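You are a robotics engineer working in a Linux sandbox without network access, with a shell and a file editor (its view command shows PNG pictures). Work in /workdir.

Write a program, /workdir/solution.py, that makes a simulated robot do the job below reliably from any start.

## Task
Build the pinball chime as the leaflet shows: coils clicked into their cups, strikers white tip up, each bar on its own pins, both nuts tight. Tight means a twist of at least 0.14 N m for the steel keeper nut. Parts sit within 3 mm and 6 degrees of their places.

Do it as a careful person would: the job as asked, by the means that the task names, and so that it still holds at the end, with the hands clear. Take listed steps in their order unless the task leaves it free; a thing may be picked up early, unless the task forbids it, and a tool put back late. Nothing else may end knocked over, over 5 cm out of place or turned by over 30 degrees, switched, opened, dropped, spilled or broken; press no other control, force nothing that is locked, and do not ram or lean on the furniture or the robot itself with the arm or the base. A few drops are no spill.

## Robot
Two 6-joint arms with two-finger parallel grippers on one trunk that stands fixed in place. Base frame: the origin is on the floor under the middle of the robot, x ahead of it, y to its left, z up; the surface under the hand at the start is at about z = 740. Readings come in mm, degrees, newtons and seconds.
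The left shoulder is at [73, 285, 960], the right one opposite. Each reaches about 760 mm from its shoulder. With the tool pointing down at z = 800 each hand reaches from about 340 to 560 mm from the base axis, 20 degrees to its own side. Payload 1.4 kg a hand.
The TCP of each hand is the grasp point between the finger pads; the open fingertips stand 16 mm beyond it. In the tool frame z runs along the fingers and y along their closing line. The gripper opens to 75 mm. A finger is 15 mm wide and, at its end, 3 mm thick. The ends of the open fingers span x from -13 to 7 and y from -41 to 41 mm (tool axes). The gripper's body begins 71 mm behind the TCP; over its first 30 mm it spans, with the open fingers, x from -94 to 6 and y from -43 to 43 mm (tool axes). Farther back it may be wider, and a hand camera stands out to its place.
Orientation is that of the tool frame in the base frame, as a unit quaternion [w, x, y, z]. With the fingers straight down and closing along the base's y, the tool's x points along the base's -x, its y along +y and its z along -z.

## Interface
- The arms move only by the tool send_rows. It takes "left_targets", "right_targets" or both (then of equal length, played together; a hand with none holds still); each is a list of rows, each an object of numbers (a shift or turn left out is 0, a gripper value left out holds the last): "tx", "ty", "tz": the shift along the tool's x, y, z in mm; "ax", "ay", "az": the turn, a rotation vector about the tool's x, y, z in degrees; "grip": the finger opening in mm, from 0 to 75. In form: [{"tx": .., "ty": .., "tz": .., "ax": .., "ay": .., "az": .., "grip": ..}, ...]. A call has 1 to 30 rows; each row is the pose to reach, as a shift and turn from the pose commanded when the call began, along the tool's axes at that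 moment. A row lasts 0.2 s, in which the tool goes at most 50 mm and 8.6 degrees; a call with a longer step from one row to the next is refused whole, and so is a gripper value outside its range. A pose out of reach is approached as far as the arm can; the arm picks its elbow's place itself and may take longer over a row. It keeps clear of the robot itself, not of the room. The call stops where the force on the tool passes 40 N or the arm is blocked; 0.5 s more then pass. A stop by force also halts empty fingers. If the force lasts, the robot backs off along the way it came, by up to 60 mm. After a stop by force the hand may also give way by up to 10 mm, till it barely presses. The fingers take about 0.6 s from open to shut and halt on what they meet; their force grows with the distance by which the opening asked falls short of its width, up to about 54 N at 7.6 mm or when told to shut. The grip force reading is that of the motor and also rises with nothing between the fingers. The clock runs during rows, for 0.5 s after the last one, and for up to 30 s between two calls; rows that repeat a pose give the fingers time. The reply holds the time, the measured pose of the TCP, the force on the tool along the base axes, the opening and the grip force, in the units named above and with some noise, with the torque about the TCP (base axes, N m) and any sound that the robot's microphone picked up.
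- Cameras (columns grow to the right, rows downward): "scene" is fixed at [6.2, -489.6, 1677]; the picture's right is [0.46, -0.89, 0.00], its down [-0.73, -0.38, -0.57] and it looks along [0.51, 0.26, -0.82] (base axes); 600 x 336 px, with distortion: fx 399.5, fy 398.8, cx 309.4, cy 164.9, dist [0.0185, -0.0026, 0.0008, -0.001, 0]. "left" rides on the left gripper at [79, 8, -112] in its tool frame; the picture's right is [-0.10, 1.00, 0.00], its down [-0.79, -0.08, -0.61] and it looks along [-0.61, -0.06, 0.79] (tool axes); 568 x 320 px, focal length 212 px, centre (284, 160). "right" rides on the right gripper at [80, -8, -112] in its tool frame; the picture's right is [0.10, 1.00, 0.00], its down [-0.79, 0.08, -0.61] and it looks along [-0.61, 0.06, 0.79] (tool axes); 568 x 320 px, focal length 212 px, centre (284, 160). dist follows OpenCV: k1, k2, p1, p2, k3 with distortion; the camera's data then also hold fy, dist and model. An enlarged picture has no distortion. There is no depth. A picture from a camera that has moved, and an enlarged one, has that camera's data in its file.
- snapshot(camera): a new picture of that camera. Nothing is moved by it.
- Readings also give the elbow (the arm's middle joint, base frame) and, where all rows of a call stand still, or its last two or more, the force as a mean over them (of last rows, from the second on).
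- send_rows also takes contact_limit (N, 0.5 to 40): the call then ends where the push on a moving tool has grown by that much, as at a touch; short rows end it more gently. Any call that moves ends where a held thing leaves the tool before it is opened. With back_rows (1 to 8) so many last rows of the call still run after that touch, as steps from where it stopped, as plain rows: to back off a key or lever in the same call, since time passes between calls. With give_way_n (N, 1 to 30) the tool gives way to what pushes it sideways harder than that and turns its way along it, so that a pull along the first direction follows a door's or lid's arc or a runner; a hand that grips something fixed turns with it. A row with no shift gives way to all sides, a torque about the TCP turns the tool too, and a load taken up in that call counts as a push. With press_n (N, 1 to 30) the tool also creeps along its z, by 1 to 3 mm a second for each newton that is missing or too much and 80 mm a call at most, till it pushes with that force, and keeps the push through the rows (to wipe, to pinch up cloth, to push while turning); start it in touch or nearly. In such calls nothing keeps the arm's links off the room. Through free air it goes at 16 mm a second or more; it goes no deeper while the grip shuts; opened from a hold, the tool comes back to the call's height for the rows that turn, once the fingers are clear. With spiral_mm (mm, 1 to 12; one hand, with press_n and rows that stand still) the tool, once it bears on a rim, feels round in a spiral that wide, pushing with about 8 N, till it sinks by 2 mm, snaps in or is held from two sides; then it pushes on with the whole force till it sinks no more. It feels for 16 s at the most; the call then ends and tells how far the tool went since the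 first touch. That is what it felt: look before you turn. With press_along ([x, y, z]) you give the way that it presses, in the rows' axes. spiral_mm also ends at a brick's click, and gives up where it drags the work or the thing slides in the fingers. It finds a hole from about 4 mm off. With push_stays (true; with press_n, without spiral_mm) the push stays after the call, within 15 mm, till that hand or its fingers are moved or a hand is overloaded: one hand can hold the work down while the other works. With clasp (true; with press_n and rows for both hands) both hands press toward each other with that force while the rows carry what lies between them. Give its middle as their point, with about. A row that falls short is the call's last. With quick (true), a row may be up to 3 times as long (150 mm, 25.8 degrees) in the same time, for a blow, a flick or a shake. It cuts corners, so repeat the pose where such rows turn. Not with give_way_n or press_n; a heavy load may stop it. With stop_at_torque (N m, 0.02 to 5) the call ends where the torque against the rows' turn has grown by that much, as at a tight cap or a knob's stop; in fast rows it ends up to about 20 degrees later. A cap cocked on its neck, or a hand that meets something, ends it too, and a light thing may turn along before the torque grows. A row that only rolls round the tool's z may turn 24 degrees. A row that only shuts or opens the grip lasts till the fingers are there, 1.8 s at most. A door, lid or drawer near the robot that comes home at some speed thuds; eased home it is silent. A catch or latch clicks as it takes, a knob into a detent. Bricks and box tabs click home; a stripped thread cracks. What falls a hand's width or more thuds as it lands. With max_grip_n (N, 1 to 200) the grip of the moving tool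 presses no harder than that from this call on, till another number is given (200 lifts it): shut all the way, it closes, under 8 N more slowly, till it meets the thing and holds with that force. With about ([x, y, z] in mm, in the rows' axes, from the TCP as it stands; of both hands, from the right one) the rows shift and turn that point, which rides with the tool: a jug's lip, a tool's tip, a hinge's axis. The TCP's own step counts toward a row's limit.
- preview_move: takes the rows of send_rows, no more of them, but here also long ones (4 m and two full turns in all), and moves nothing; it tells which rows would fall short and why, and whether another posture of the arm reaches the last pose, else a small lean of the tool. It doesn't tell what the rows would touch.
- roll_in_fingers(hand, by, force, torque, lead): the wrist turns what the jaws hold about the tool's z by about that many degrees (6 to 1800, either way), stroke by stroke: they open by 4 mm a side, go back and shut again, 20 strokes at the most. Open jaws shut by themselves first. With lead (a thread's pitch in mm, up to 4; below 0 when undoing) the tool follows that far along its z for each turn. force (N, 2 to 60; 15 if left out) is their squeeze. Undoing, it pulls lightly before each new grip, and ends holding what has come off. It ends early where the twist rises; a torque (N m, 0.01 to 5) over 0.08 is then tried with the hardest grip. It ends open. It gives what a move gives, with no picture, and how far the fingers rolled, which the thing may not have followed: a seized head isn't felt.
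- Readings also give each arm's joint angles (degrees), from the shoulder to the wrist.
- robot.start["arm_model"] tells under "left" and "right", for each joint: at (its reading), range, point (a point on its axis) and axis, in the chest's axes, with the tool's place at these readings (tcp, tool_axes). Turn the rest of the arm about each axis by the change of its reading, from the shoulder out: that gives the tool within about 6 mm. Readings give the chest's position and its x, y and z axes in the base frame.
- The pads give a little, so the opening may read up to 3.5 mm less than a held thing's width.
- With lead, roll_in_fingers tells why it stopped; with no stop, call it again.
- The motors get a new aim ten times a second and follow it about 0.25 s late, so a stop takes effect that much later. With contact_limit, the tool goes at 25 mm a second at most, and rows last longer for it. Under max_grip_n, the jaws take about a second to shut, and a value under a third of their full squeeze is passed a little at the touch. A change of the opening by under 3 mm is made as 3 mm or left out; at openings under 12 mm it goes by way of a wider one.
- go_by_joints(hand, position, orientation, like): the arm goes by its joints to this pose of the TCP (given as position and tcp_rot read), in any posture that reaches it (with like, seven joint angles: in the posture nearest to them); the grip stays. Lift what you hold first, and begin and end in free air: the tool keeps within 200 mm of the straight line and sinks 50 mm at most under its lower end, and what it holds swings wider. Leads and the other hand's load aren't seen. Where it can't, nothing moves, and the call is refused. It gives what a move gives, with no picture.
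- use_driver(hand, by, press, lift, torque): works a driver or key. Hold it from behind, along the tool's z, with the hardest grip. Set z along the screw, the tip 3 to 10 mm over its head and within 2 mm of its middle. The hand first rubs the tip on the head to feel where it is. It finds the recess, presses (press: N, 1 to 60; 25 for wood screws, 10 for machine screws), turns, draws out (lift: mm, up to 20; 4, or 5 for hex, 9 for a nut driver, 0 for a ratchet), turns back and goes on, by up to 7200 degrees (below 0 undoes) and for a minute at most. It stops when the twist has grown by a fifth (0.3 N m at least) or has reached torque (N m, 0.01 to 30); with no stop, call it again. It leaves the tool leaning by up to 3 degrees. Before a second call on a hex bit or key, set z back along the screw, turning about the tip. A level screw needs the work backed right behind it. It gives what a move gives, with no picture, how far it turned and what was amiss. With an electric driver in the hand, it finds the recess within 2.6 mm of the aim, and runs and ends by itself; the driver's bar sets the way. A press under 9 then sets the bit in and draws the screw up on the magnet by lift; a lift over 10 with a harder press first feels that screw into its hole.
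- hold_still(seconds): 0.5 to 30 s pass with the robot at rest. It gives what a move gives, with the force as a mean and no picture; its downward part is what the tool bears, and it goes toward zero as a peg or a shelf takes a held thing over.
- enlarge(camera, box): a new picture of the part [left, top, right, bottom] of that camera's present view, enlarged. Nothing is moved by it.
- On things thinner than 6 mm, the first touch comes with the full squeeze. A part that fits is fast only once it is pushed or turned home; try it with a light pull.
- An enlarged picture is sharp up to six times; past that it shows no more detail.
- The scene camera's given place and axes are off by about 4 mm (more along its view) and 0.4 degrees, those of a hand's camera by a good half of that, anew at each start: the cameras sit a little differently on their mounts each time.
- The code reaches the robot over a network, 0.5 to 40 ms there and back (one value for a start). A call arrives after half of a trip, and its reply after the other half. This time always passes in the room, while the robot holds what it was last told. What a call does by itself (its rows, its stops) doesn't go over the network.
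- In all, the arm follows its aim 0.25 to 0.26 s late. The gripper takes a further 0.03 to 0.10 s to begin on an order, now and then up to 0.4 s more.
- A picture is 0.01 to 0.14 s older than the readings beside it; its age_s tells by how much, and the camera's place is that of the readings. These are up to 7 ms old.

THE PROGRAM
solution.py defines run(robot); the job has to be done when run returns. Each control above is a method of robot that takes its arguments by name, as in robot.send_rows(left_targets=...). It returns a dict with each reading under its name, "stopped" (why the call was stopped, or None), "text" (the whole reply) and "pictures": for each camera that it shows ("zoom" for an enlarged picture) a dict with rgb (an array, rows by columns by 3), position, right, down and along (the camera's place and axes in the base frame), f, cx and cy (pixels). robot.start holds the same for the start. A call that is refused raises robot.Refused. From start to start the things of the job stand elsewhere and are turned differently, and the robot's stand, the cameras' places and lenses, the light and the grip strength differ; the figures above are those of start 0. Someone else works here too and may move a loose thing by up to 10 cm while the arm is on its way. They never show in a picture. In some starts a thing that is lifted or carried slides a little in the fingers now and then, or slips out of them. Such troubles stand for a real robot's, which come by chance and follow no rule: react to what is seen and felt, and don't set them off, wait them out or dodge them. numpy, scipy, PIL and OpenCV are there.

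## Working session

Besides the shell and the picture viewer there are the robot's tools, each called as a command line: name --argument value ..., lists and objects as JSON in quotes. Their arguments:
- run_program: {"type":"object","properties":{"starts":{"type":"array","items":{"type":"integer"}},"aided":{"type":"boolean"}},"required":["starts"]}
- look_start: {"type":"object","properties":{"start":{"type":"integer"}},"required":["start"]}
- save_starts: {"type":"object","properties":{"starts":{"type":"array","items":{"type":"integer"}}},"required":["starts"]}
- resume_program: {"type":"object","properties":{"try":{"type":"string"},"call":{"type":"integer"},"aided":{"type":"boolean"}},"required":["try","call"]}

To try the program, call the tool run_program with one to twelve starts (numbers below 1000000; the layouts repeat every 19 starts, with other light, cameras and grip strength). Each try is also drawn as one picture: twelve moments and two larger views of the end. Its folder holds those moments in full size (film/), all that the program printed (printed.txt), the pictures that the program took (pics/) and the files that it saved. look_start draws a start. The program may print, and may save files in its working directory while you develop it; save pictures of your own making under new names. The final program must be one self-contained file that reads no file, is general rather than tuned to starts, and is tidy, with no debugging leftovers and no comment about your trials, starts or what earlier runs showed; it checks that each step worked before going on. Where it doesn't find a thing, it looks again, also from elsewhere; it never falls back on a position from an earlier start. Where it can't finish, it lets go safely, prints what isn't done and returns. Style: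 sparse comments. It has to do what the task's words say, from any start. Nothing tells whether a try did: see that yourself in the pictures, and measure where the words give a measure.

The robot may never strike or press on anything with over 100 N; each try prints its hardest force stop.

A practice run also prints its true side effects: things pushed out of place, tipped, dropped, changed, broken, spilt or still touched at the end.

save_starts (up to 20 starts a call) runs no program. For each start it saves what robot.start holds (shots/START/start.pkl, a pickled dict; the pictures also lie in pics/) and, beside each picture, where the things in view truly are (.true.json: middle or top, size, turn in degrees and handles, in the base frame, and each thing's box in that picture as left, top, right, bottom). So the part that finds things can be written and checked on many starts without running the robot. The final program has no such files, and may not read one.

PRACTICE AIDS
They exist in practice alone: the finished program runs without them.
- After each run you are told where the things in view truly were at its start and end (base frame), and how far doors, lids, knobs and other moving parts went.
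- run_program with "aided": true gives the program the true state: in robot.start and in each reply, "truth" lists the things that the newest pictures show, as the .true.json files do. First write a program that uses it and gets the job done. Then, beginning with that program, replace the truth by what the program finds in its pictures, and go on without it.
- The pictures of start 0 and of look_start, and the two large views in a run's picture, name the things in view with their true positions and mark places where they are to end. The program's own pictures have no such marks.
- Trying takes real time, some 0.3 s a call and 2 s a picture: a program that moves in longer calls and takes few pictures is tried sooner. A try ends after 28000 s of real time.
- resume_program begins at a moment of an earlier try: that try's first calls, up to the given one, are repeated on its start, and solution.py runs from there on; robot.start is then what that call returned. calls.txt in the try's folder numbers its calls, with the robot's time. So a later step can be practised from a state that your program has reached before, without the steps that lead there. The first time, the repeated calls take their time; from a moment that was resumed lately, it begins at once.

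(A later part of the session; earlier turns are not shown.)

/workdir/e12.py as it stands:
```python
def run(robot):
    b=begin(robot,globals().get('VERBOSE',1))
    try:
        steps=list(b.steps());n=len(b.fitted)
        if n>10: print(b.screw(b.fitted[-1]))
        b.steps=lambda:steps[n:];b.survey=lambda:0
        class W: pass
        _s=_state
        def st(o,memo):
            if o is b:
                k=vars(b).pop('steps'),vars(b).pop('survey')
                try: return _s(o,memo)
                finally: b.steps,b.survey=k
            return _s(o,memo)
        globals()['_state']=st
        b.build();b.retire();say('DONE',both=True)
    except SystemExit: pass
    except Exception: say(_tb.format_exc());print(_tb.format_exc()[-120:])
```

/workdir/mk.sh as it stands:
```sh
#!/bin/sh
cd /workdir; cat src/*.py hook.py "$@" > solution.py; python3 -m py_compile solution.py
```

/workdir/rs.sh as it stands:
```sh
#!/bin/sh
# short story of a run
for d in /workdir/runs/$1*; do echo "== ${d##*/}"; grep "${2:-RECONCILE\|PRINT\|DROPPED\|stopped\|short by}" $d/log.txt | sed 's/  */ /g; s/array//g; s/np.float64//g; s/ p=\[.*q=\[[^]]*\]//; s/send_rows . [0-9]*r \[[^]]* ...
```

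```bash
cd /workdir; ./mk.sh e12.py; cat hook.py; ls runs | tail -5
```

```text
# ---- development hooks
import pickle as _pk, time as _tm, traceback as _tb, os as _os, functools as _ft
np.set_printoptions(precision=2,suppress=True,linewidth=220)
_LOG=open('log.txt','w')
def say(*a,both=False):
    print(*a,file=_LOG,flush=True)
    if both: print(*a)
_T={};_T0=_tm.time()
_SEEN={}
def _watch(s,r):
    for t in r.get('truth') or []:
        c=np.array(t['centre']);old=_SEEN.setdefault(t['name'],[]);v=np.r_[c,t['tilt']*.5]
        if old and min(norm(v-o) for o in old)>5 and 'B' in globals() and not any(a.load and a.load.kind in t['name'] and norm(a.read[:3,3]-c)<110 for a in B.arms):
            say(f'  #{s.n} TRUTH',t['name'],c,t['yaw'],t['tilt']);old.append(v)
        if not old: old.append(v)
class Rec:
    def __init__(s,robot,verbose=1):
        s._r=robot;s.start=robot.start;s.Refused=robot.Refused;s.n=0;s.verbose=verbose;s.truth=robot.start.get('truth',[]);_watch(s,robot.start) if 'B' not in globals() else 0;globals()['REC']=s
    def __getattr__(s,name):
        f=getattr(s._r,name)
        def g(**k):
            t0=_tm.time();r=f(**k);_T[name]=_T.get(name,0)+_tm.time()-t0;s.n+=1;s.keys=list(r);s.truth=r.get('truth') or s.truth;_watch(s,r)
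            if s.n>globals().get('STOP',1e9): raise SystemExit
            if name=='hold_still' and s.verbose<2:
                if getattr(s,'prev','')==name: say(f'   #{s.n} wait')
                if 'heard' in r['text']: say(f'   #{s.n} HEARD',[l for l in r['text'].split('\n') if 'heard' in l])
            elif name not in('snapshot','enlarge'):
                known=('left_','right_','chest ','time_s','stops so far')
                extra=[l for l in r['text'].split('\n') if not l.startswith(known) and 'joints allow' not in l and l!=r['stopped']]
                opts={a:b for a,b in k.items() if not a.endswith('_targets') and a not in('seconds','max_grip_n','stop_at_torque')}
                h='left' if 'left_targets' in k or k.get('hand')=='left' else 'right' if 'right_targets' in k or 'hand' in k else getattr(s,'h','left');s.h=h
                rows=k.get(h+'_targets');d='' if not rows else f'{len(rows)}r {np.array(list(rows[-1].values())).round(1)}'
                if extra or r['stopped'] or opts or s.verbose>1:
                    say(f'   #{s.n} t={r.get("time_s")} {name[:9]} {h[0]} {d} {opts or ""} p={r.get(h+"_position")} F={r.get(h+"_wrist_force")} M={r.get(h+"_torque")} w={r.get(h+"_grip_width")} gf={r.get(h+"_grip_force")} q={r.get(h+"_joint angles")}',r['stopped'] or '',extra or '')
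            s.prev=name;return r
        return g
def canvas(view,S=3):
    b=view.pictures[0];k0=S*212.5/b.f if b.f<1000 else 1;W,H=b.size
    M=cv2.resize(b.rgb,(int(W*k0),int(H*k0)),interpolation=cv2.INTER_CUBIC)
    F=b.f*k0;C=(b.c+.5)*k0-.5
    for p in view.pictures[1:]:
        k=F/p.f;A=np.array([[k,0,C[0]-k*p.c[0]],[0,k,C[1]-k*p.c[1]]])
        cv2.warpAffine(p.rgb,A,M.shape[1::-1],M,flags=cv2.INTER_LINEAR,borderMode=cv2.BORDER_TRANSPARENT)
    return M,F,C
def _wrap(cls,name):
    def deco(f):
        old=getattr(cls,name)
        setattr(cls,name,lambda *a,**k:f(old,*a,**k))
    return deco
def _pose(T): return np.r_[T[:3,3],rotvec(T)]
_os.makedirs('views',exist_ok=True)
def _keep(tag,view,shape,T):
    V=dict(pics=[dict(rgb=cv2.imencode('.jpg',p.rgb,[1,95])[1],f=p.f,c=p.c,pose=p.pose) for p in view.pictures],veil=view.veil,solids=[(vars(a),b) for a,b in view.solids],shape=vars(shape),T=T)
    _pk.dump(V,open(f'views/{REC.n:04d}_{tag.replace(" ","_")}.pkl','wb'))
@_wrap(Bench,'match')
def _(old,s,arm,view,thing,T,slack):
    f=old(s,arm,view,thing,T,slack);s._fits=getattr(s,'_fits',[])+[f];return f
@_wrap(Bench,'note')
def _(old,s,arm,thing,fit):
    pre=gap(thing.T,arm.camera@fit.T) if thing.place is not None and (thing.bed or thing).place is not None else None
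    old(s,arm,thing,fit);s._noted=fit
    say(f'  #{REC.n} {arm.side[0]} sees {thing.name} {fit.score:.2f} n={fit.count} d={pre} at {_pose(thing.T)}',*(['err',arm.errors] if arm not in s.trained else []))
@_wrap(Bench,'sight')
def _(old,s,arm,view,thing):
    s._fits=[];r=old(s,arm,view,thing);f=s._noted if r else max(s._fits,key=lambda f:f.score)
    if not r: say(f'  #{REC.n} MISSED',thing.name,[(round(f.score,2),f.count) for f in s._fits])
    if not r or KEEP: _keep(thing.name,view,thing.shape,f.T)
    return r
@_wrap(Bench,'discover')
def _(old,s,arm,things,*a):
    s._fits=[];r=old(s,arm,things,*a);say(f'  #{REC.n} discover',[t.name for t in things],[f'{f.score:.2f}/{f.whole:.2f}' for f in sorted(s._fits,key=lambda f:-f.whole)[:8]],r);return r
@_wrap(Bench,'candidates')
def _(old,s,arm,view,thing,centre,reach,*a):
    r=old(s,arm,view,thing,centre,reach,*a)
    if not thing.period:
        say(f'  #{REC.n} CANDS',thing.name,reach,[f'{f.score:.2f}/{f.whole:.2f} l{lean_of(f.place):.0f} {apply(f.place,thing.middle).round()}' for f in r[:4]], 'truth',[(t['centre'],t['tilt']) for t in REC.truth if t['name'].endswith(thing.kind) and norm((t['centre']-centre)[:2])<reach+25 and reach<50])
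        if reach<50 and r: _keep('close',view,r[0].rest.shape,r[0].T)
    return r
@_wrap(Builder,'put_down')
def _(old,s,arm,*a):
    r=old(s,arm,*a);say(f'  #{REC.n} PUT tilt {tilt_of(arm.tool):.0f} heading {heading_of(arm.tool):.0f}');return r
@_wrap(Builder,'see_load')
def _(old,s,arm,view):
    h=arm.held;r=old(s,arm,view);T=inv(arm.mount)@arm.held
    f=Fit(view,arm.load.own,T,(.01,)*6,.5)
    say(f'  #{REC.n} load {arm.load.name} {r} {f.score:.2f} n={f.count} d={gap(h,arm.held)} y={apply(arm.held,(0,0,arm.load.pinch[0]))}')
    if not r or KEEP: _keep('load',view,arm.load.own,T)
    return r
@_wrap(Builder,'offset')
def _(old,s,arm,*a):
    r=old(s,arm,*a);say(f'  #{REC.n} OFFSET',_pose(r),'F',arm.wrench);return r
@_wrap(Builder,'plan')
def _(old,s,parts,site,*a):
    t=_tm.time();r=old(s,parts,site,*a)
    p,w,spot=r;say(f'#{REC.n} PLAN',p.name,p.T[:3,3],w.arm.side,'merit',round(w.merit,2),'tilt',round(tilt_of(inv(flat(0,0,0,p.way))@w.hold)),w.hold[:3,3],'VIA' if spot is not None else '',None if spot is None else (spot[:3,3],round(lean_of(spot)),round(bearing(spot[:3,2]) if lying(spot) else yaw_of(spot))),round(_tm.time()-t,1),'s');return r
KEEP=True

import base64 as _b64,zlib as _zl
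def _state(o,memo):
    if isinstance(o,(Thing,Shape,Arm,Chain,Picture,Bench,Hand)):
        if id(o) in memo: return ('ref',id(o))
        memo[id(o)]=1
        return ('obj',id(o),type(o).__name__,{k:_state(v,memo) for k,v in vars(o).items() if k not in('robot','_fits','_noted','tones','rgb') and not(isinstance(o,Thing) and k in('rests','hand'))})
    if isinstance(o,list): return ('list',[_state(v,memo) for v in o])
    if isinstance(o,dict) and any(isinstance(v,Thing) for v in o.values()): return ('dict',{k:_state(v,memo) for k,v in o.items()})
    return ('raw',o)
def _build(d,memo):
    if d[0]=='ref': return memo[d[1]]
    if d[0]=='obj':
        o=memo[d[1]]=object.__new__(globals()[d[2]])
        for k,v in d[3].items(): setattr(o,k,_build(v,memo))
        return o
    if d[0]=='list': return [_build(v,memo) for v in d[1]]
    if d[0]=='dict': return {k:_build(v,memo) for k,v in d[1].items()}
    return d[1]
def migrate(b):
    if hasattr(b,'taken'):
        P=b.taken;b.rests=P[np.abs(P[:,2]-758.5)<2];del b.taken
        for t in(b.frame,b.block): b.rests=b.rests[(np.abs(apply(inv(t.T),b.rests)[:,:2])>(120,105)).any(1)]
def checkpoint(b,tag):
    open(f'ck_{REC.n:04d}_{tag}.txt','w').write(f"CK={_b64.b64encode(_zl.compress(_pk.dumps((REC.n,_state(b,{})))))!r}\n");say('CHECKPOINT',REC.n,tag,'t',b.arms[0].state['time_s'],'real',round(_tm.time()-_T0),{k:round(v) for k,v in _T.items()})
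def begin(robot,verbose=1):
    if 'CK' not in globals():
        b=globals()['B']=Builder(Rec(robot,verbose));b.survey();checkpoint(b,'survey');return b
    r=Rec(robot,verbose);r.n,d=_pk.loads(_zl.decompress(_b64.b64decode(CK)));b=_build(d,{})
    migrate(b)
    for a in b.arms: a.robot=r;a.parked=getattr(a,'parked',None)
    globals()['B']=b;refresh(b)
    return b


def refresh(b):
    old=Arm.__init__;Arm.__init__=lambda *a:None
    try: n=Builder(REC)
    finally: Arm.__init__=old
    for t,u in zip(b.things,n.things):
        tum=getattr(t,'upright',t.own) is not t.own
        for k,v in vars(u).items():
            if k not in('bed','place','riders','level') and not(k=='last_seen' and hasattr(t,k)): setattr(t,k,v)
        if tum: t.own=t.rests[-1].shape



@_wrap(Builder,'stray')
def _(old,s,arm,nut):
    w=arm.wrench;r=old(s,arm,nut);say(f'  #{REC.n} STRAY',r,'z',round(nut.place[2,3]-NUT_SEAT,2));return r
@_wrap(Builder,'twist')
def _(old,s,arm,nut):
    r=old(s,arm,nut);say(f'  #{REC.n} TWIST',round(r,3),arm.wrench[:3],arm.width,arm.reading('grip_force'),[t['yaw'] for t in REC.truth if 'nut' in t['name'] and norm(t['centre']-nut.T[:3,3])<20]);return r
@_wrap(Builder,'plan_strokes')
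def _(old,s,nut):
    r=old(s,nut);say(f'#{REC.n} STROKES',r[0].side,r[1],r[2]-r[3]);return r
@_wrap(Builder,'let_go')
def _(old,s,arm,seat):
    s._seat=seat;return old(s,arm,seat)
@_wrap(Builder,'miss')
def _(old,s,part,off):
    if part.bed is s.frame: say(f'  #{REC.n} RESULT',part.name,_pose(off))
    return old(s,part,off)

@_wrap(Builder,'persist')
def _(old,s,action):
    r=old(s,action)
    if isinstance(r,Part): s.fitted.append(r);checkpoint(s,r.kind);s.fitted.pop()
    return r
_print=print
def print(*a,**k):
    if 'file' in k: return _print(*a,**k)
    _print(*a);_print(f'#{REC.n} PRINT',*a,file=_LOG,flush=True)
@_wrap(Bench,'reconcile')
def _(old,s):
    pre=[a.anchor_place for a in s.arms];e=[a.errors[0] for a in s.arms];old(s)
    say('RECONCILE',pre,'->',_pose(s.frame.T)[[0,1,5]],[round(a.errors[0]-x,2) for a,x in zip(s.arms,e)],[(t['centre'],t['yaw']) for t in REC.truth if 'frame' in t['name']])
044_start183
044_start184
044_start185
044_start186
044_start190
```

run_program --starts '[171,178,191,192,193,194,195,196,197,198,199,187]' --aided true

```text
start 171: the program ran to its end; ended at 1642 s after 1311 calls; force stops 0; side effects: none; picture: runs/045_start171/film.png
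truly, at the start (base frame, mm): chime frame middle [532.0, -278.0, 784.0], turned -123.0 degrees; chime striker middle [443.0, -456.0, 773.0], turned -118.0 degrees; long chime bar middle [678.0, -70.0, 756.0], turned -124.0 degrees; chime striker middle [414.0, -511.0, 773.0], turned -118.0 degrees; medium chime bar middle [752.0, 39.0, 756.0], turned -124.0 degrees; chime striker middle [385.0, -565.0, 773.0], turned -118.0 degrees; short chime bar middle [715.0, -15.0, 756.0], turned -124.0 degrees; red keeper strip middle [503.0, -62.0, 756.0], turned -124.0 degrees; chime coil middle [504.0, -486.0, 781.0], turned -118.0 degrees; chime coil middle [474.0, -543.0, 781.0], turned -118.0 degrees; chime coil middle [444.0, -599.0, 781.0], turned -118.0 degrees; steel keeper nut middle [373.0, -449.0, 768.0], turned -118.0 degrees; steel keeper nut middle [340.0, -511.0, 768.0], turned -118.0 degrees; keeper rest middle [503.0, -62.0, 747.0], turned -34.0 degrees; chime parts block middle [414.0, -511.0, 750.0], turned -118.0 degrees
truly, at the end (base frame, mm): chime frame middle [532.0, -277.0, 784.0], turned -123.0 degrees; long chime bar middle [557.0, -226.0, 808.0], turned -123.0 degrees; chime striker middle [531.0, -276.0, 774.0], turned -84.0 degrees; medium chime bar middle [530.0, -277.0, 808.0], turned 56.0 degrees; chime striker middle [504.0, -326.0, 774.0], turned -92.0 degrees; short chime bar middle [504.0, -327.0, 808.0], turned 57.0 degrees; red keeper strip middle [565.0, -298.0, 815.0], turned -123.0 degrees; chime coil middle [557.0, -227.0, 766.0], turned -118.0 degrees; chime coil middle [530.0, -277.0, 766.0], turned -130.0 degrees; chime coil middle [504.0, -326.0, 766.0], turned -113.0 degrees; steel keeper nut middle [620.0, -216.0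, 824.0], turned -142.0 degrees; steel keeper nut middle [510.0, -383.0, 824.0], turned -129.0 degrees; chime parts block middle [414.0, -511.0, 750.0], turned -118.0 degrees; keeper rest middle [502.0, -62.0, 747.0], turned -35.0 degrees
Trying again: the long bar was lost from sight.
left nut: tightened with 0.24 N m
right nut: tightened with 0.27 N m
DONE

start 178: the program ran to its end; ended at 1520 s after 1259 calls; force stops 0; side effects: none; picture: runs/045_start178/film.png
truly, at the start (base frame, mm): chime frame middle [495.0, 105.0, 784.0], turned -65.0 degrees; chime striker middle [545.0, -103.0, 773.0], turned -89.0 degrees; long chime bar middle [446.0, 328.0, 756.0], turned -100.0 degrees; chime striker middle [546.0, -165.0, 773.0], turned -89.0 degrees; medium chime bar middle [468.0, 458.0, 756.0], turned -100.0 degrees; chime striker middle [547.0, -227.0, 773.0], turned -89.0 degrees; short chime bar middle [457.0, 393.0, 756.0], turned -100.0 degrees; red keeper strip middle [332.0, 238.0, 756.0], turned -78.0 degrees; chime coil middle [613.0, -100.0, 781.0], turned -89.0 degrees; chime coil middle [614.0, -164.0, 781.0], turned -89.0 degrees; chime coil middle [615.0, -228.0, 781.0], turned -89.0 degrees; steel keeper nut middle [481.0, -131.0, 768.0], turned -89.0 degrees; steel keeper nut middle [482.0, -201.0, 768.0], turned -89.0 degrees; keeper rest middle [332.0, 238.0, 747.0], turned 12.0 degrees; chime bar rest middle [457.0, 393.0, 747.0], turned -100.0 degrees
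truly, at the end (base frame, mm): chime frame middle [494.0, 105.0, 784.0], turned -65.0 degrees; long chime bar middle [465.0, 154.0, 808.0], turned -65.0 degrees; medium chime bar middle [493.0, 104.0, 808.0], turned -65.0 degrees; short chime bar middle [521.0, 56.0, 808.0], turned -65.0 degrees; red keeper strip middle [530.0, 122.0, 815.0], turned -65.0 degrees; chime coil middle [465.0, 153.0, 766.0], turned 3.0 degrees; chime coil middle [493.0, 105.0, 766.0], turned 4.0 degrees; chime coil middle [521.0, 56.0, 766.0], turned -70.0 degrees; steel keeper nut middle [489.0, 213.0, 824.0], turned -93.0 degrees; steel keeper nut middle [572.0, 31.0, 824.0], turned -115.0 degrees; keeper rest middle [332.0, 238.0, 747.0], turned 12.0 degrees; chime bar rest middle [457.0, 393.0, 747.0], turned -100.0 degrees; chime parts block middle [546.0, -165.0, 750.0], turned -89.0 degrees
left nut: tightened with 0.26 N m
right nut: tightened with 0.22 N m
DONE

start 191: the program ran to its end; ended at 1399 s after 1132 calls; force stops 0; side effects: none; picture: runs/045_start191/film.png
truly, at the start (base frame, mm): chime frame middle [466.0, 74.0, 784.0], turned -78.0 degrees; chime striker middle [549.0, -115.0, 773.0], turned -76.0 degrees; long chime bar middle [436.0, 284.0, 756.0], turned -97.0 degrees; chime striker middle [564.0, -175.0, 773.0], turned -76.0 degrees; medium chime bar middle [453.0, 415.0, 756.0], turned -97.0 degrees; chime striker middle [579.0, -235.0, 773.0], turned -76.0 degrees; short chime bar middle [444.0, 349.0, 756.0], turned -97.0 degrees; red keeper strip middle [297.0, 202.0, 756.0], turned -78.0 degrees; chime coil middle [614.0, -96.0, 781.0], turned -76.0 degrees; chime coil middle [630.0, -159.0, 781.0], turned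 -76.0 degrees; chime coil middle [645.0, -221.0, 781.0], turned -76.0 degrees; steel keeper nut middle [492.0, -157.0, 768.0], turned -76.0 degrees; steel keeper nut middle [509.0, -225.0, 768.0], turned -76.0 degrees; keeper rest middle [297.0, 202.0, 747.0], turned 12.0 degrees; chime bar rest middle [444.0, 349.0, 747.0], turned -97.0 degrees; chime parts block middle [564.0, -175.0, 750.0], turned -76.0 degrees
truly, at the end (base frame, mm): chime frame middle [466.0, 74.0, 784.0], turned -78.0 degrees; chime striker middle [448.0, 128.0, 774.0], turned -49.0 degrees; long chime bar middle [448.0, 128.0, 808.0], turned -78.0 degrees; chime striker middle [464.0, 73.0, 774.0], turned -48.0 degrees; medium chime bar middle [464.0, 74.0, 808.0], turned -78.0 degrees; short chime bar middle [481.0, 20.0, 808.0], turned -78.0 degrees; red keeper strip middle [506.0, 81.0, 815.0], turned -78.0 degrees; chime coil middle [448.0, 127.0, 766.0], turned -69.0 degrees; chime coil middle [464.0, 73.0, 766.0], turned -83.0 degrees; chime coil middle [481.0, 20.0, 766.0], turned -66.0 degrees; steel keeper nut middle [485.0, 180.0, 824.0], turned -101.0 degrees; steel keeper nut middle [525.0, -16.0, 824.0], turned -89.0 degrees; keeper rest middle [297.0, 202.0, 747.0], turned 12.0 degrees; chime bar rest middle [444.0, 349.0, 747.0], turned -97.0 degrees; chime parts block middle [564.0, -175.0, 750.0], turned -76.0 degrees
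left nut: tightened with 0.25 N m
right nut: tightened with 0.23 N m
DONE

start 192: the program ran to its end; ended at 1422 s after 1132 calls; force stops 0; side effects: none; picture: runs/045_start192/film.png
truly, at the start (base frame, mm): chime frame middle [502.0, 109.0, 784.0], turned -78.0 degrees; chime striker middle [542.0, -95.0, 773.0], turned -77.0 degrees; long chime bar middle [476.0, 335.0, 756.0], turned -48.0 degrees; chime striker middle [556.0, -155.0, 773.0], turned -77.0 degrees; medium chime bar middle [388.0, 433.0, 756.0], turned -48.0 degrees; chime striker middle [569.0, -216.0, 773.0], turned -77.0 degrees; short chime bar middle [432.0, 384.0, 756.0], turned -48.0 degrees; red keeper strip middle [332.0, 238.0, 756.0], turned -78.0 degrees; chime coil middle [608.0, -78.0, 781.0], turned -77.0 degrees; chime coil middle [622.0, -141.0, 781.0], turned -77.0 degrees; chime coil middle [636.0, -203.0, 781.0], turned -77.0 degrees; steel keeper nut middle [485.0, -136.0, 768.0], turned -77.0 degrees; steel keeper nut middle [500.0, -204.0, 768.0], turned -77.0 degrees; keeper rest middle [332.0, 238.0, 747.0], turned 12.0 degrees; chime bar rest middle [432.0, 384.0, 747.0], turned -48.0 degrees
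truly, at the end (base frame, mm): chime frame middle [501.0, 109.0, 784.0], turned -78.0 degrees; chime striker middle [483.0, 163.0, 774.0], turned -56.0 degrees; long chime bar middle [483.0, 163.0, 808.0], turned -78.0 degrees; medium chime bar middle [500.0, 108.0, 808.0], turned -78.0 degrees; chime striker middle [516.0, 56.0, 774.0], turned -59.0 degrees; short chime bar middle [516.0, 55.0, 808.0], turned -78.0 degrees; red keeper strip middle [539.0, 118.0, 815.0], turned -78.0 degrees; chime coil middle [483.0, 163.0, 766.0], turned -13.0 degrees; chime coil middle [499.0, 109.0, 766.0], turned 13.0 degrees; chime coil middle [516.0, 55.0, 766.0], turned -69.0 degrees; steel keeper nut middle [520.0, 215.0, 824.0], turned -91.0 degrees; steel keeper nut middle [560.0, 19.0, 824.0], turned -95.0 degrees; keeper rest middle [332.0, 238.0, 747.0], turned 12.0 degrees; chime bar rest middle [432.0, 384.0, 747.0], turned -48.0 degrees; chime parts block middle [556.0, -155.0, 750.0], turned -77.0 degrees
left nut: tightened with 0.23 N m
right nut: tightened with 0.23 N m
DONE

start 193: the program ran to its end; ended at 1491 s after 1184 calls; force stops 0; side effects: none; picture: runs/045_start193/film.png
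truly, at the start (base frame, mm): chime frame middle [502.0, 109.0, 784.0], turned -78.0 degrees; chime striker middle [530.0, -99.0, 773.0], turned -80.0 degrees; long chime bar middle [565.0, 353.0, 756.0], turned -69.0 degrees; chime striker middle [541.0, -160.0, 773.0], turned -80.0 degrees; medium chime bar middle [517.0, 476.0, 756.0], turned -69.0 degrees; chime striker middle [552.0, -221.0, 773.0], turned -80.0 degrees; short chime bar middle [541.0, 415.0, 756.0], turned -69.0 degrees; red keeper strip middle [343.0, 300.0, 756.0], turned -84.0 degrees; chime coil middle [596.0, -85.0, 781.0], turned -80.0 degrees; chime coil middle [608.0, -148.0, 781.0], turned -80.0 degrees; chime coil middle [620.0, -211.0, 781.0], turned -80.0 degrees; steel keeper nut middle [471.0, -138.0, 768.0], turned -80.0 degrees; steel keeper nut middle [484.0, -207.0, 768.0], turned -80.0 degrees; keeper rest middle [343.0, 300.0, 747.0], turned 6.0 degrees; chime parts block middle [541.0, -160.0, 750.0], turned -80.0 degrees; chime bar rest middle [541.0, 415.0, 747.0], turned -69.0 degrees
truly, at the end (base frame, mm): chime frame middle [501.0, 109.0, 784.0], turned -78.0 degrees; chime striker middle [483.0, 162.0, 774.0], turned -57.0 degrees; long chime bar middle [483.0, 162.0, 808.0], turned -78.0 degrees; medium chime bar middle [500.0, 109.0, 808.0], turned -78.0 degrees; chime striker middle [516.0, 55.0, 774.0], turned -62.0 degrees; short chime bar middle [517.0, 55.0, 808.0], turned -78.0 degrees; red keeper strip middle [539.0, 117.0, 815.0], turned -78.0 degrees; chime coil middle [483.0, 162.0, 766.0], turned -13.0 degrees; chime coil middle [500.0, 109.0, 766.0], turned 10.0 degrees; chime coil middle [516.0, 55.0, 766.0], turned -73.0 degrees; steel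 keeper nut middle [520.0, 215.0, 824.0], turned -91.0 degrees; steel keeper nut middle [560.0, 19.0, 824.0], turned -90.0 degrees; keeper rest middle [343.0, 300.0, 747.0], turned 6.0 degrees; chime bar rest middle [541.0, 415.0, 747.0], turned -69.0 degrees; chime parts block middle [541.0, -160.0, 750.0], turned -80.0 degrees
left nut: tightened with 0.25 N m
right nut: tightened with 0.22 N m
DONE

start 194: the program ran to its end; ended at 1644 s after 1303 calls; force stops 0; side effects: none; picture: runs/045_start194/film.png
truly, at the start (base frame, mm): chime frame middle [502.0, 109.0, 784.0], turned -78.0 degrees; chime striker middle [590.0, -110.0, 773.0], turned -97.0 degrees; long chime bar middle [573.0, 357.0, 756.0], turned -54.0 degrees; chime striker middle [583.0, -171.0, 773.0], turned -97.0 degrees; medium chime bar middle [495.0, 464.0, 756.0], turned -54.0 degrees; chime striker middle [575.0, -233.0, 773.0], turned -97.0 degrees; short chime bar middle [534.0, 410.0, 756.0], turned -54.0 degrees; red keeper strip middle [340.0, 301.0, 756.0], turned -73.0 degrees; chime coil middle [658.0, -116.0, 781.0], turned -97.0 degrees; chime coil middle [650.0, -180.0, 781.0], turned -97.0 degrees; chime coil middle [643.0, -243.0, 781.0], turned -97.0 degrees; steel keeper nut middle [522.0, -129.0, 768.0], turned -97.0 degrees; steel keeper nut middle [514.0, -198.0, 768.0], turned -97.0 degrees; keeper rest middle [340.0, 301.0, 747.0], turned 17.0 degrees; chime bar rest middle [534.0, 410.0, 747.0], turned -54.0 degrees
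truly, at the end (base frame, mm): chime frame middle [501.0, 109.0, 784.0], turned -79.0 degrees; chime striker middle [483.0, 163.0, 774.0], turned -70.0 degrees; long chime bar middle [483.0, 162.0, 808.0], turned -78.0 degrees; medium chime bar middle [499.0, 108.0, 808.0], turned -79.0 degrees; chime striker middle [516.0, 55.0, 774.0], turned -66.0 degrees; short chime bar middle [516.0, 55.0, 808.0], turned -78.0 degrees; red keeper strip middle [540.0, 118.0, 815.0], turned -79.0 degrees; chime coil middle [483.0, 163.0, 766.0], turned -34.0 degrees; chime coil middle [500.0, 109.0, 766.0], turned -10.0 degrees; chime coil middle [516.0, 55.0, 766.0], turned -84.0 degrees; steel keeper nut middle [521.0, 215.0, 824.0], turned -100.0 degrees; steel keeper nut middle [560.0, 19.0, 824.0], turned -137.0 degrees; keeper rest middle [340.0, 301.0, 747.0], turned 17.0 degrees; chime bar rest middle [534.0, 410.0, 747.0], turned -54.0 degrees; chime parts block middle [583.0, -171.0, 750.0], turned -97.0 degrees
Trying again: the coil was lost from sight.
left nut: tightened with 0.25 N m
right nut: tightened with 0.20 N m
DONE

start 195: the program ran to its end; ended at 1745 s after 1402 calls; force stops 0; side effects: none; picture: runs/045_start195/film.png
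truly, at the start (base frame, mm): chime frame middle [487.0, 80.0, 784.0], turned -95.0 degrees; chime striker middle [524.0, -99.0, 773.0], turned -78.0 degrees; long chime bar middle [497.0, 362.0, 756.0], turned -55.0 degrees; chime striker middle [536.0, -159.0, 773.0], turned -78.0 degrees; medium chime bar middle [420.0, 470.0, 756.0], turned -55.0 degrees; chime striker middle [549.0, -220.0, 773.0], turned -78.0 degrees; short chime bar middle [459.0, 416.0, 756.0], turned -55.0 degrees; red keeper strip middle [333.0, 240.0, 756.0], turned -84.0 degrees; chime coil middle [590.0, -83.0, 781.0], turned -78.0 degrees; chime coil middle [603.0, -146.0, 781.0], turned -78.0 degrees; chime coil middle [616.0, -208.0, 781.0], turned -78.0 degrees; steel keeper nut middle [466.0, -138.0, 768.0], turned -78.0 degrees; steel keeper nut middle [480.0, -207.0, 768.0], turned -78.0 degrees; keeper rest middle [333.0, 240.0, 747.0], turned 6.0 degrees; chime bar rest middle [459.0, 416.0, 747.0], turned -55.0 degrees; chime parts block middle [536.0, -159.0, 750.0], turned -78.0 degrees
truly, at the end (base frame, mm): chime frame middle [487.0, 80.0, 784.0], turned -94.0 degrees; chime striker middle [484.0, 136.0, 774.0], turned -56.0 degrees; long chime bar middle [484.0, 135.0, 808.0], turned -94.0 degrees; chime striker middle [486.0, 80.0, 774.0], turned -64.0 degrees; medium chime bar middle [485.0, 80.0, 808.0], turned -94.0 degrees; short chime bar middle [486.0, 23.0, 808.0], turned -95.0 degrees; red keeper strip middle [526.0, 77.0, 815.0], turned -94.0 degrees; chime coil middle [484.0, 136.0, 766.0], turned -42.0 degrees; chime coil middle [486.0, 24.0, 766.0], turned 33.0 degrees; chime coil middle [485.0, 80.0, 766.0], turned -7.0 degrees; steel keeper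 nut middle [534.0, 176.0, 824.0], turned -92.0 degrees; steel keeper nut middle [519.0, -23.0, 824.0], turned -115.0 degrees; keeper rest middle [333.0, 240.0, 747.0], turned 6.0 degrees; chime bar rest middle [459.0, 416.0, 747.0], turned -55.0 degrees; chime parts block middle [536.0, -159.0, 750.0], turned -78.0 degrees
Trying again: the coil was lost from sight.
Trying again: the long bar was lost from sight.
left nut: tightened with 0.23 N m
right nut: tightened with 0.23 N m
DONE

start 196: the program ran to its end; ended at 1594 s after 1250 calls; force stops 0; side effects: none; picture: runs/045_start196/film.png
truly, at the start (base frame, mm): chime frame middle [493.0, 93.0, 784.0], turned -84.0 degrees; chime striker middle [547.0, -97.0, 773.0], turned -81.0 degrees; long chime bar middle [568.0, 355.0, 756.0], turned -55.0 degrees; chime striker middle [557.0, -158.0, 773.0], turned -81.0 degrees; medium chime bar middle [492.0, 463.0, 756.0], turned -55.0 degrees; chime striker middle [566.0, -220.0, 773.0], turned -81.0 degrees; short chime bar middle [530.0, 409.0, 756.0], turned -55.0 degrees; red keeper strip middle [329.0, 250.0, 756.0], turned -81.0 degrees; chime coil middle [614.0, -85.0, 781.0], turned -81.0 degrees; chime coil middle [624.0, -148.0, 781.0], turned -81.0 degrees; chime coil middle [634.0, -211.0, 781.0], turned -81.0 degrees; steel keeper nut middle [487.0, -134.0, 768.0], turned -81.0 degrees; steel keeper nut middle [498.0, -203.0, 768.0], turned -81.0 degrees; keeper rest middle [329.0, 250.0, 747.0], turned 9.0 degrees; chime bar rest middle [530.0, 409.0, 747.0], turned -55.0 degrees
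truly, at the end (base frame, mm): chime frame middle [492.0, 93.0, 784.0], turned -84.0 degrees; chime striker middle [480.0, 148.0, 774.0], turned -52.0 degrees; long chime bar middle [480.0, 148.0, 808.0], turned -84.0 degrees; chime striker middle [490.0, 93.0, 774.0], turned -74.0 degrees; medium chime bar middle [491.0, 93.0, 808.0], turned -84.0 degrees; chime striker middle [502.0, 38.0, 774.0], turned -53.0 degrees; short chime bar middle [502.0, 38.0, 808.0], turned -84.0 degrees; red keeper strip middle [532.0, 97.0, 815.0], turned -84.0 degrees; chime coil middle [479.0, 148.0, 766.0], turned -35.0 degrees; chime coil middle [491.0, 93.0, 766.0], turned -4.0 degrees; chime coil middle [502.0, 38.0, 766.0], turned -83.0 degrees; steel keeper nut middle [521.0, 197.0, 824.0], turned -95.0 degrees; steel keeper nut middle [543.0, -2.0, 824.0], turned -118.0 degrees; keeper rest middle [329.0, 250.0, 747.0], turned 9.0 degrees; chime bar rest middle [530.0, 409.0, 747.0], turned -55.0 degrees; chime parts block middle [557.0, -158.0, 750.0], turned -81.0 degrees
left nut: tightened with 0.21 N m
right nut: tightened with 0.19 N m
DONE

start 197: the program ran to its end; ended at 1551 s after 1261 calls; force stops 0; side effects: none; picture: runs/045_start197/film.png
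truly, at the start (base frame, mm): chime frame middle [495.0, 105.0, 784.0], turned -65.0 degrees; chime striker middle [545.0, -103.0, 773.0], turned -89.0 degrees; long chime bar middle [446.0, 328.0, 756.0], turned -100.0 degrees; chime striker middle [546.0, -165.0, 773.0], turned -89.0 degrees; medium chime bar middle [468.0, 458.0, 756.0], turned -100.0 degrees; chime striker middle [547.0, -227.0, 773.0], turned -89.0 degrees; short chime bar middle [457.0, 393.0, 756.0], turned -100.0 degrees; red keeper strip middle [332.0, 238.0, 756.0], turned -78.0 degrees; chime coil middle [613.0, -100.0, 781.0], turned -89.0 degrees; chime coil middle [614.0, -164.0, 781.0], turned -89.0 degrees; chime coil middle [615.0, -228.0, 781.0], turned -89.0 degrees; steel keeper nut middle [481.0, -131.0, 768.0], turned -89.0 degrees; steel keeper nut middle [482.0, -201.0, 768.0], turned -89.0 degrees; keeper rest middle [332.0, 238.0, 747.0], turned 12.0 degrees; chime bar rest middle [457.0, 393.0, 747.0], turned -100.0 degrees; chime parts block middle [546.0, -165.0, 750.0], turned -89.0 degrees
truly, at the end (base frame, mm): chime frame middle [494.0, 106.0, 784.0], turned -65.0 degrees; long chime bar middle [464.0, 154.0, 808.0], turned -65.0 degrees; medium chime bar middle [493.0, 104.0, 808.0], turned -65.0 degrees; short chime bar middle [522.0, 56.0, 808.0], turned -65.0 degrees; red keeper strip middle [531.0, 122.0, 815.0], turned -65.0 degrees; chime coil middle [464.0, 153.0, 766.0], turned -22.0 degrees; chime coil middle [493.0, 105.0, 766.0], turned 5.0 degrees; chime coil middle [522.0, 56.0, 766.0], turned -69.0 degrees; steel keeper nut middle [489.0, 213.0, 824.0], turned -93.0 degrees; steel keeper nut middle [573.0, 32.0, 824.0], turned -113.0 degrees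; keeper rest middle [332.0, 238.0, 747.0], turned 12.0 degrees; chime bar rest middle [457.0, 393.0, 747.0], turned -100.0 degrees; chime parts block middle [546.0, -165.0, 750.0], turned -89.0 degrees
left nut: tightened with 0.26 N m
right nut: tightened with 0.23 N m
DONE

start 198: the program ran to its end; ended at 1859 s after 1486 calls; force stops 0; side effects: none; picture: runs/045_start198/film.png
truly, at the start (base frame, mm): chime frame middle [502.0, 103.0, 784.0], turned -80.0 degrees; chime striker middle [536.0, -98.0, 773.0], turned -85.0 degrees; long chime bar middle [446.0, 328.0, 756.0], turned -114.0 degrees; chime striker middle [542.0, -160.0, 773.0], turned -85.0 degrees; medium chime bar middle [499.0, 449.0, 756.0], turned -114.0 degrees; chime striker middle [548.0, -222.0, 773.0], turned -85.0 degrees; short chime bar middle [472.0, 388.0, 756.0], turned -114.0 degrees; red keeper strip middle [332.0, 238.0, 756.0], turned -78.0 degrees; chime coil middle [604.0, -90.0, 781.0], turned -85.0 degrees; chime coil middle [610.0, -154.0, 781.0], turned -85.0 degrees; chime coil middle [616.0, -217.0, 781.0], turned -85.0 degrees; steel keeper nut middle [474.0, -131.0, 768.0], turned -85.0 degrees; steel keeper nut middle [480.0, -201.0, 768.0], turned -85.0 degrees; keeper rest middle [332.0, 238.0, 747.0], turned 12.0 degrees; chime bar rest middle [472.0, 388.0, 747.0], turned -114.0 degrees; chime parts block middle [542.0, -160.0, 750.0], turned -85.0 degrees
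truly, at the end (base frame, mm): chime frame middle [502.0, 103.0, 784.0], turned -80.0 degrees; chime striker middle [485.0, 157.0, 774.0], turned -53.0 degrees; long chime bar middle [486.0, 157.0, 808.0], turned -80.0 degrees; medium chime bar middle [500.0, 102.0, 808.0], turned -80.0 degrees; chime striker middle [515.0, 48.0, 774.0], turned -56.0 degrees; short chime bar middle [515.0, 48.0, 808.0], turned -80.0 degrees; red keeper strip middle [540.0, 109.0, 815.0], turned -81.0 degrees; chime coil middle [515.0, 48.0, 766.0], turned 40.0 degrees; chime coil middle [486.0, 157.0, 766.0], turned -34.0 degrees; chime coil middle [500.0, 103.0, 766.0], turned -2.0 degrees; steel keeper nut middle [525.0, 208.0, 824.0], turned -86.0 degrees; steel keeper nut middle [558.0, 11.0, 824.0], turned -112.0 degrees; keeper rest middle [332.0, 238.0, 747.0], turned 12.0 degrees; chime bar rest middle [472.0, 388.0, 747.0], turned -114.0 degrees; chime parts block middle [542.0, -160.0, 750.0], turned -85.0 degrees
Trying again: the coil was lost from sight.
left nut: tightened with 0.23 N m
right nut: tightened with 0.19 N m
DONE

start 199: the program ran to its end; ended at 1351 s after 1089 calls; force stops 0; side effects: none; picture: runs/045_start199/film.png
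truly, at the start (base frame, mm): chime frame middle [466.0, 74.0, 784.0], turned -78.0 degrees; chime striker middle [540.0, -127.0, 773.0], turned -99.0 degrees; long chime bar middle [512.0, 331.0, 756.0], turned -66.0 degrees; chime striker middle [530.0, -188.0, 773.0], turned -99.0 degrees; medium chime bar middle [458.0, 451.0, 756.0], turned -66.0 degrees; chime striker middle [520.0, -250.0, 773.0], turned -99.0 degrees; short chime bar middle [485.0, 391.0, 756.0], turned -66.0 degrees; red keeper strip middle [292.0, 229.0, 756.0], turned -88.0 degrees; chime coil middle [608.0, -136.0, 781.0], turned -99.0 degrees; chime coil middle [597.0, -200.0, 781.0], turned -99.0 degrees; chime coil middle [587.0, -263.0, 781.0], turned -99.0 degrees; steel keeper nut middle [472.0, -143.0, 768.0], turned -99.0 degrees; steel keeper nut middle [460.0, -212.0, 768.0], turned -99.0 degrees; keeper rest middle [292.0, 229.0, 747.0], turned 2.0 degrees; chime bar rest middle [485.0, 391.0, 747.0], turned -66.0 degrees; chime parts block middle [530.0, -188.0, 750.0], turned -99.0 degrees
truly, at the end (base frame, mm): chime frame middle [466.0, 74.0, 784.0], turned -78.0 degrees; chime striker middle [448.0, 127.0, 774.0], turned -82.0 degrees; long chime bar middle [448.0, 127.0, 808.0], turned -78.0 degrees; medium chime bar middle [464.0, 74.0, 808.0], turned -78.0 degrees; short chime bar middle [481.0, 20.0, 808.0], turned -78.0 degrees; red keeper strip middle [505.0, 82.0, 815.0], turned -78.0 degrees; chime coil middle [481.0, 20.0, 766.0], turned -108.0 degrees; chime coil middle [448.0, 127.0, 766.0], turned -72.0 degrees; chime coil middle [464.0, 73.0, 766.0], turned -80.0 degrees; steel keeper nut middle [485.0, 180.0, 824.0], turned -105.0 degrees; steel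 keeper nut middle [525.0, -16.0, 824.0], turned -120.0 degrees; keeper rest middle [292.0, 229.0, 747.0], turned 2.0 degrees; chime bar rest middle [485.0, 391.0, 747.0], turned -66.0 degrees; chime parts block middle [530.0, -188.0, 750.0], turned -99.0 degrees
left nut: tightened with 0.25 N m
right nut: tightened with 0.26 N m
DONE

start 187: the program ran to its end; ended at 1359 s after 1100 calls; force stops 0; side effects: none; picture: runs/045_start187/film.png
truly, at the start (base frame, mm): chime frame middle [466.0, 66.0, 784.0], turned -82.0 degrees; chime striker middle [567.0, -137.0, 773.0], turned -95.0 degrees; long chime bar middle [414.0, 320.0, 756.0], turned -64.0 degrees; chime striker middle [561.0, -198.0, 773.0], turned -95.0 degrees; medium chime bar middle [356.0, 439.0, 756.0], turned -64.0 degrees; chime striker middle [556.0, -260.0, 773.0], turned -95.0 degrees; short chime bar middle [385.0, 379.0, 756.0], turned -64.0 degrees; red keeper strip middle [297.0, 202.0, 756.0], turned -78.0 degrees; chime coil middle [634.0, -141.0, 781.0], turned -95.0 degrees; chime coil middle [629.0, -204.0, 781.0], turned -95.0 degrees; chime coil middle [623.0, -268.0, 781.0], turned -95.0 degrees; steel keeper nut middle [499.0, -158.0, 768.0], turned -95.0 degrees; steel keeper nut middle [493.0, -228.0, 768.0], turned -95.0 degrees; keeper rest middle [297.0, 202.0, 747.0], turned 12.0 degrees; chime bar rest middle [385.0, 379.0, 747.0], turned -64.0 degrees; chime parts block middle [561.0, -198.0, 750.0], turned -95.0 degrees
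truly, at the end (base frame, mm): chime frame middle [466.0, 67.0, 784.0], turned -82.0 degrees; chime striker middle [451.0, 121.0, 774.0], turned -66.0 degrees; long chime bar middle [451.0, 121.0, 808.0], turned -82.0 degrees; medium chime bar middle [464.0, 67.0, 808.0], turned -82.0 degrees; short chime bar middle [479.0, 11.0, 808.0], turned -82.0 degrees; red keeper strip middle [506.0, 71.0, 815.0], turned -81.0 degrees; chime coil middle [451.0, 121.0, 766.0], turned -12.0 degrees; chime coil middle [478.0, 12.0, 766.0], turned -98.0 degrees; chime coil middle [465.0, 66.0, 766.0], turned -77.0 degrees; steel keeper nut middle [491.0, 171.0, 824.0], turned -98.0 degrees; steel keeper nut middle [520.0, -27.0, 824.0], turned -114.0 degrees; keeper rest middle [297.0, 202.0, 747.0], turned 12.0 degrees; chime bar rest middle [385.0, 379.0, 747.0], turned -64.0 degrees; chime parts block middle [561.0, -198.0, 750.0], turned -95.0 degrees
left nut: tightened with 0.24 N m
right nut: tightened with 0.26 N m
DONE
```

```bash
cd /workdir; for s in 171 194 195 198; do ./rs.sh 045_start$s "PRINT\|TRUTH\|MISSED\|stopped\|short by\|VIA" 150 14; done; grep -l "MISSED" runs/045_*/log.txt
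```

```text
== 045_start171
 #1 TRUTH chime striker [ 414. -511. 773.] -118.0 0
 #1 TRUTH chime striker [ 385. -565. 773.] -118.0 0
 #1 TRUTH chime coil [ 474. -543. 781.] -118.0 0
 #1 TRUTH chime coil [ 444. -599. 781.] -118.0 0
 #1 TRUTH steel keeper nut [ 340. -511. 768.] -118.0 0
 #103 TRUTH chime coil [ 555. -229. 859.] -118.0 1
 #130 TRUTH chime coil [ 557. -227. 766.] -118.0 0
 #151 TRUTH chime coil [ 527. -277. 860.] -130.0 1
 #182 TRUTH chime coil [ 531. -277. 766.] -130.0 0
 #202 TRUTH chime coil [ 503. -326. 859.] -113.0 1
 #233 TRUTH chime coil [ 504. -327. 766.] -113.0 0
 #253 TRUTH chime striker [ 555. -229. 864.] -98.0 1
 #283 TRUTH chime striker [ 557. -227. 774.] -97.0 0
 #311 TRUTH chime striker [ 529. -277. 864.] -84.0 1
== 045_start194
 #1 TRUTH chime striker [ 583. -171. 773.] -97.0 0
 #1 TRUTH chime striker [ 575. -233. 773.] -97.0 0
 #1 TRUTH chime coil [ 650. -180. 781.] -97.0 0
 #1 TRUTH chime coil [ 643. -243. 781.] -97.0 0
 #1 TRUTH steel keeper nut [ 514. -198. 768.] -97.0 0
#71 PLAN coil [ 659.48 -113.24 760.97] right merit 0.67 tilt 40 [-1.29 0. 28.53] VIA (([430., -60., 740.]), 0, -6) 7.1 s
 #99 TRUTH chime coil [427. -67. 854.] -80.0 2
 #113 TRUTH chime coil [433. -62. 760.] -80.0 0
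 #135 TRUTH chime coil [476. 165. 858.] -33.0 1
 #167 TRUTH chime coil [483. 162. 766.] -34.0 0
#168 PLAN coil [ 650.36 -175.5 761.01] right merit 0.72 tilt 36 [-1.18 0. 28.62] VIA (([430., -60., 740.]), 0, -6) 2.5 s
 #228 TRUTH chime coil [498. 109. 857.] -10.0 1
 #267 TRUTH chime coil [500. 109. 766.] -10.0 0
 #274 TRUTH chime coil [ 637. -185. 781.] -89.0 0
== 045_start195
 #1 TRUTH chime striker [ 536. -159. 773.] -78.0 0
 #1 TRUTH chime striker [ 549. -220. 773.] -78.0 0
 #1 TRUTH chime coil [ 603. -146. 781.] -78.0 0
 #1 TRUTH chime coil [ 616. -208. 781.] -78.0 0
 #1 TRUTH steel keeper nut [ 480. -207. 768.] -78.0 0
#73 PLAN coil [596.36 -69.22 760.32] right merit 0.75 tilt 32 [-1.06 0. 28.7 ] VIA (([360., 80., 740.]), 0, 8) 6.8 s
 #94 TRUTH chime coil [353. 63. 854.] -50.0 1
 #109 TRUTH chime coil [356. 69. 760.] -50.0 0
 #130 TRUTH chime coil [482. 139. 861.] -43.0 1
 #163 TRUTH chime coil [484. 136. 766.] -42.0 0
#164 PLAN coil [ 612.66 -129.23 760.65] right merit 0.75 tilt 32 [-1.06 0. 28.7 ] VIA (([360., 80., 740.]), 0, 8) 1.7 s
 #220 t=259.7  stopped in row 7 (left hand): the held thing left the tool; the commanded pose is now the measured one 
#220 PRINT Trying again: the coil was lost from sight.
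 #221 TRUTH chime coil [389. 106. 756.] -45.0 90
== 045_start198
 #1 TRUTH chime striker [ 542. -160. 773.] -85.0 0
 #1 TRUTH chime striker [ 548. -222. 773.] -85.0 0
 #1 TRUTH chime coil [ 610. -154. 781.] -85.0 0
 #1 TRUTH chime coil [ 616. -217. 781.] -85.0 0
 #1 TRUTH steel keeper nut [ 480. -201. 768.] -85.0 0
#74 PLAN coil [598.68 -95.82 760.78] right merit 0.75 tilt 32 [-1.06 0. 28.7 ] VIA (([380., 0., 740.]), 0, 0) 9.7 s
 #94 TRUTH chime coil [381. -3. 855.] -62.0 1
 #107 TRUTH chime coil [387. 3. 760.] -62.0 0
 #127 t=143.2  stopped in row 10 (left hand): the held thing left the tool; the commanded pose is now the measured one 
#127 PRINT Trying again: the coil was lost from sight.
 #128 TRUTH chime coil [461. 30. 766.] -115.0 180
#139 PLAN coil [ 604.28 -158.79 760.8 ] right merit 0.78 tilt 28 [-0.94 0. 28.77] VIA (([380., 0., 740.]), 0, 0) 1.8 s
 #159 TRUTH chime coil [379. -6. 840.] -58.0 0
 #199 TRUTH chime coil [483. 158. 860.] -34.0 1
runs/045_start194/log.txt
```

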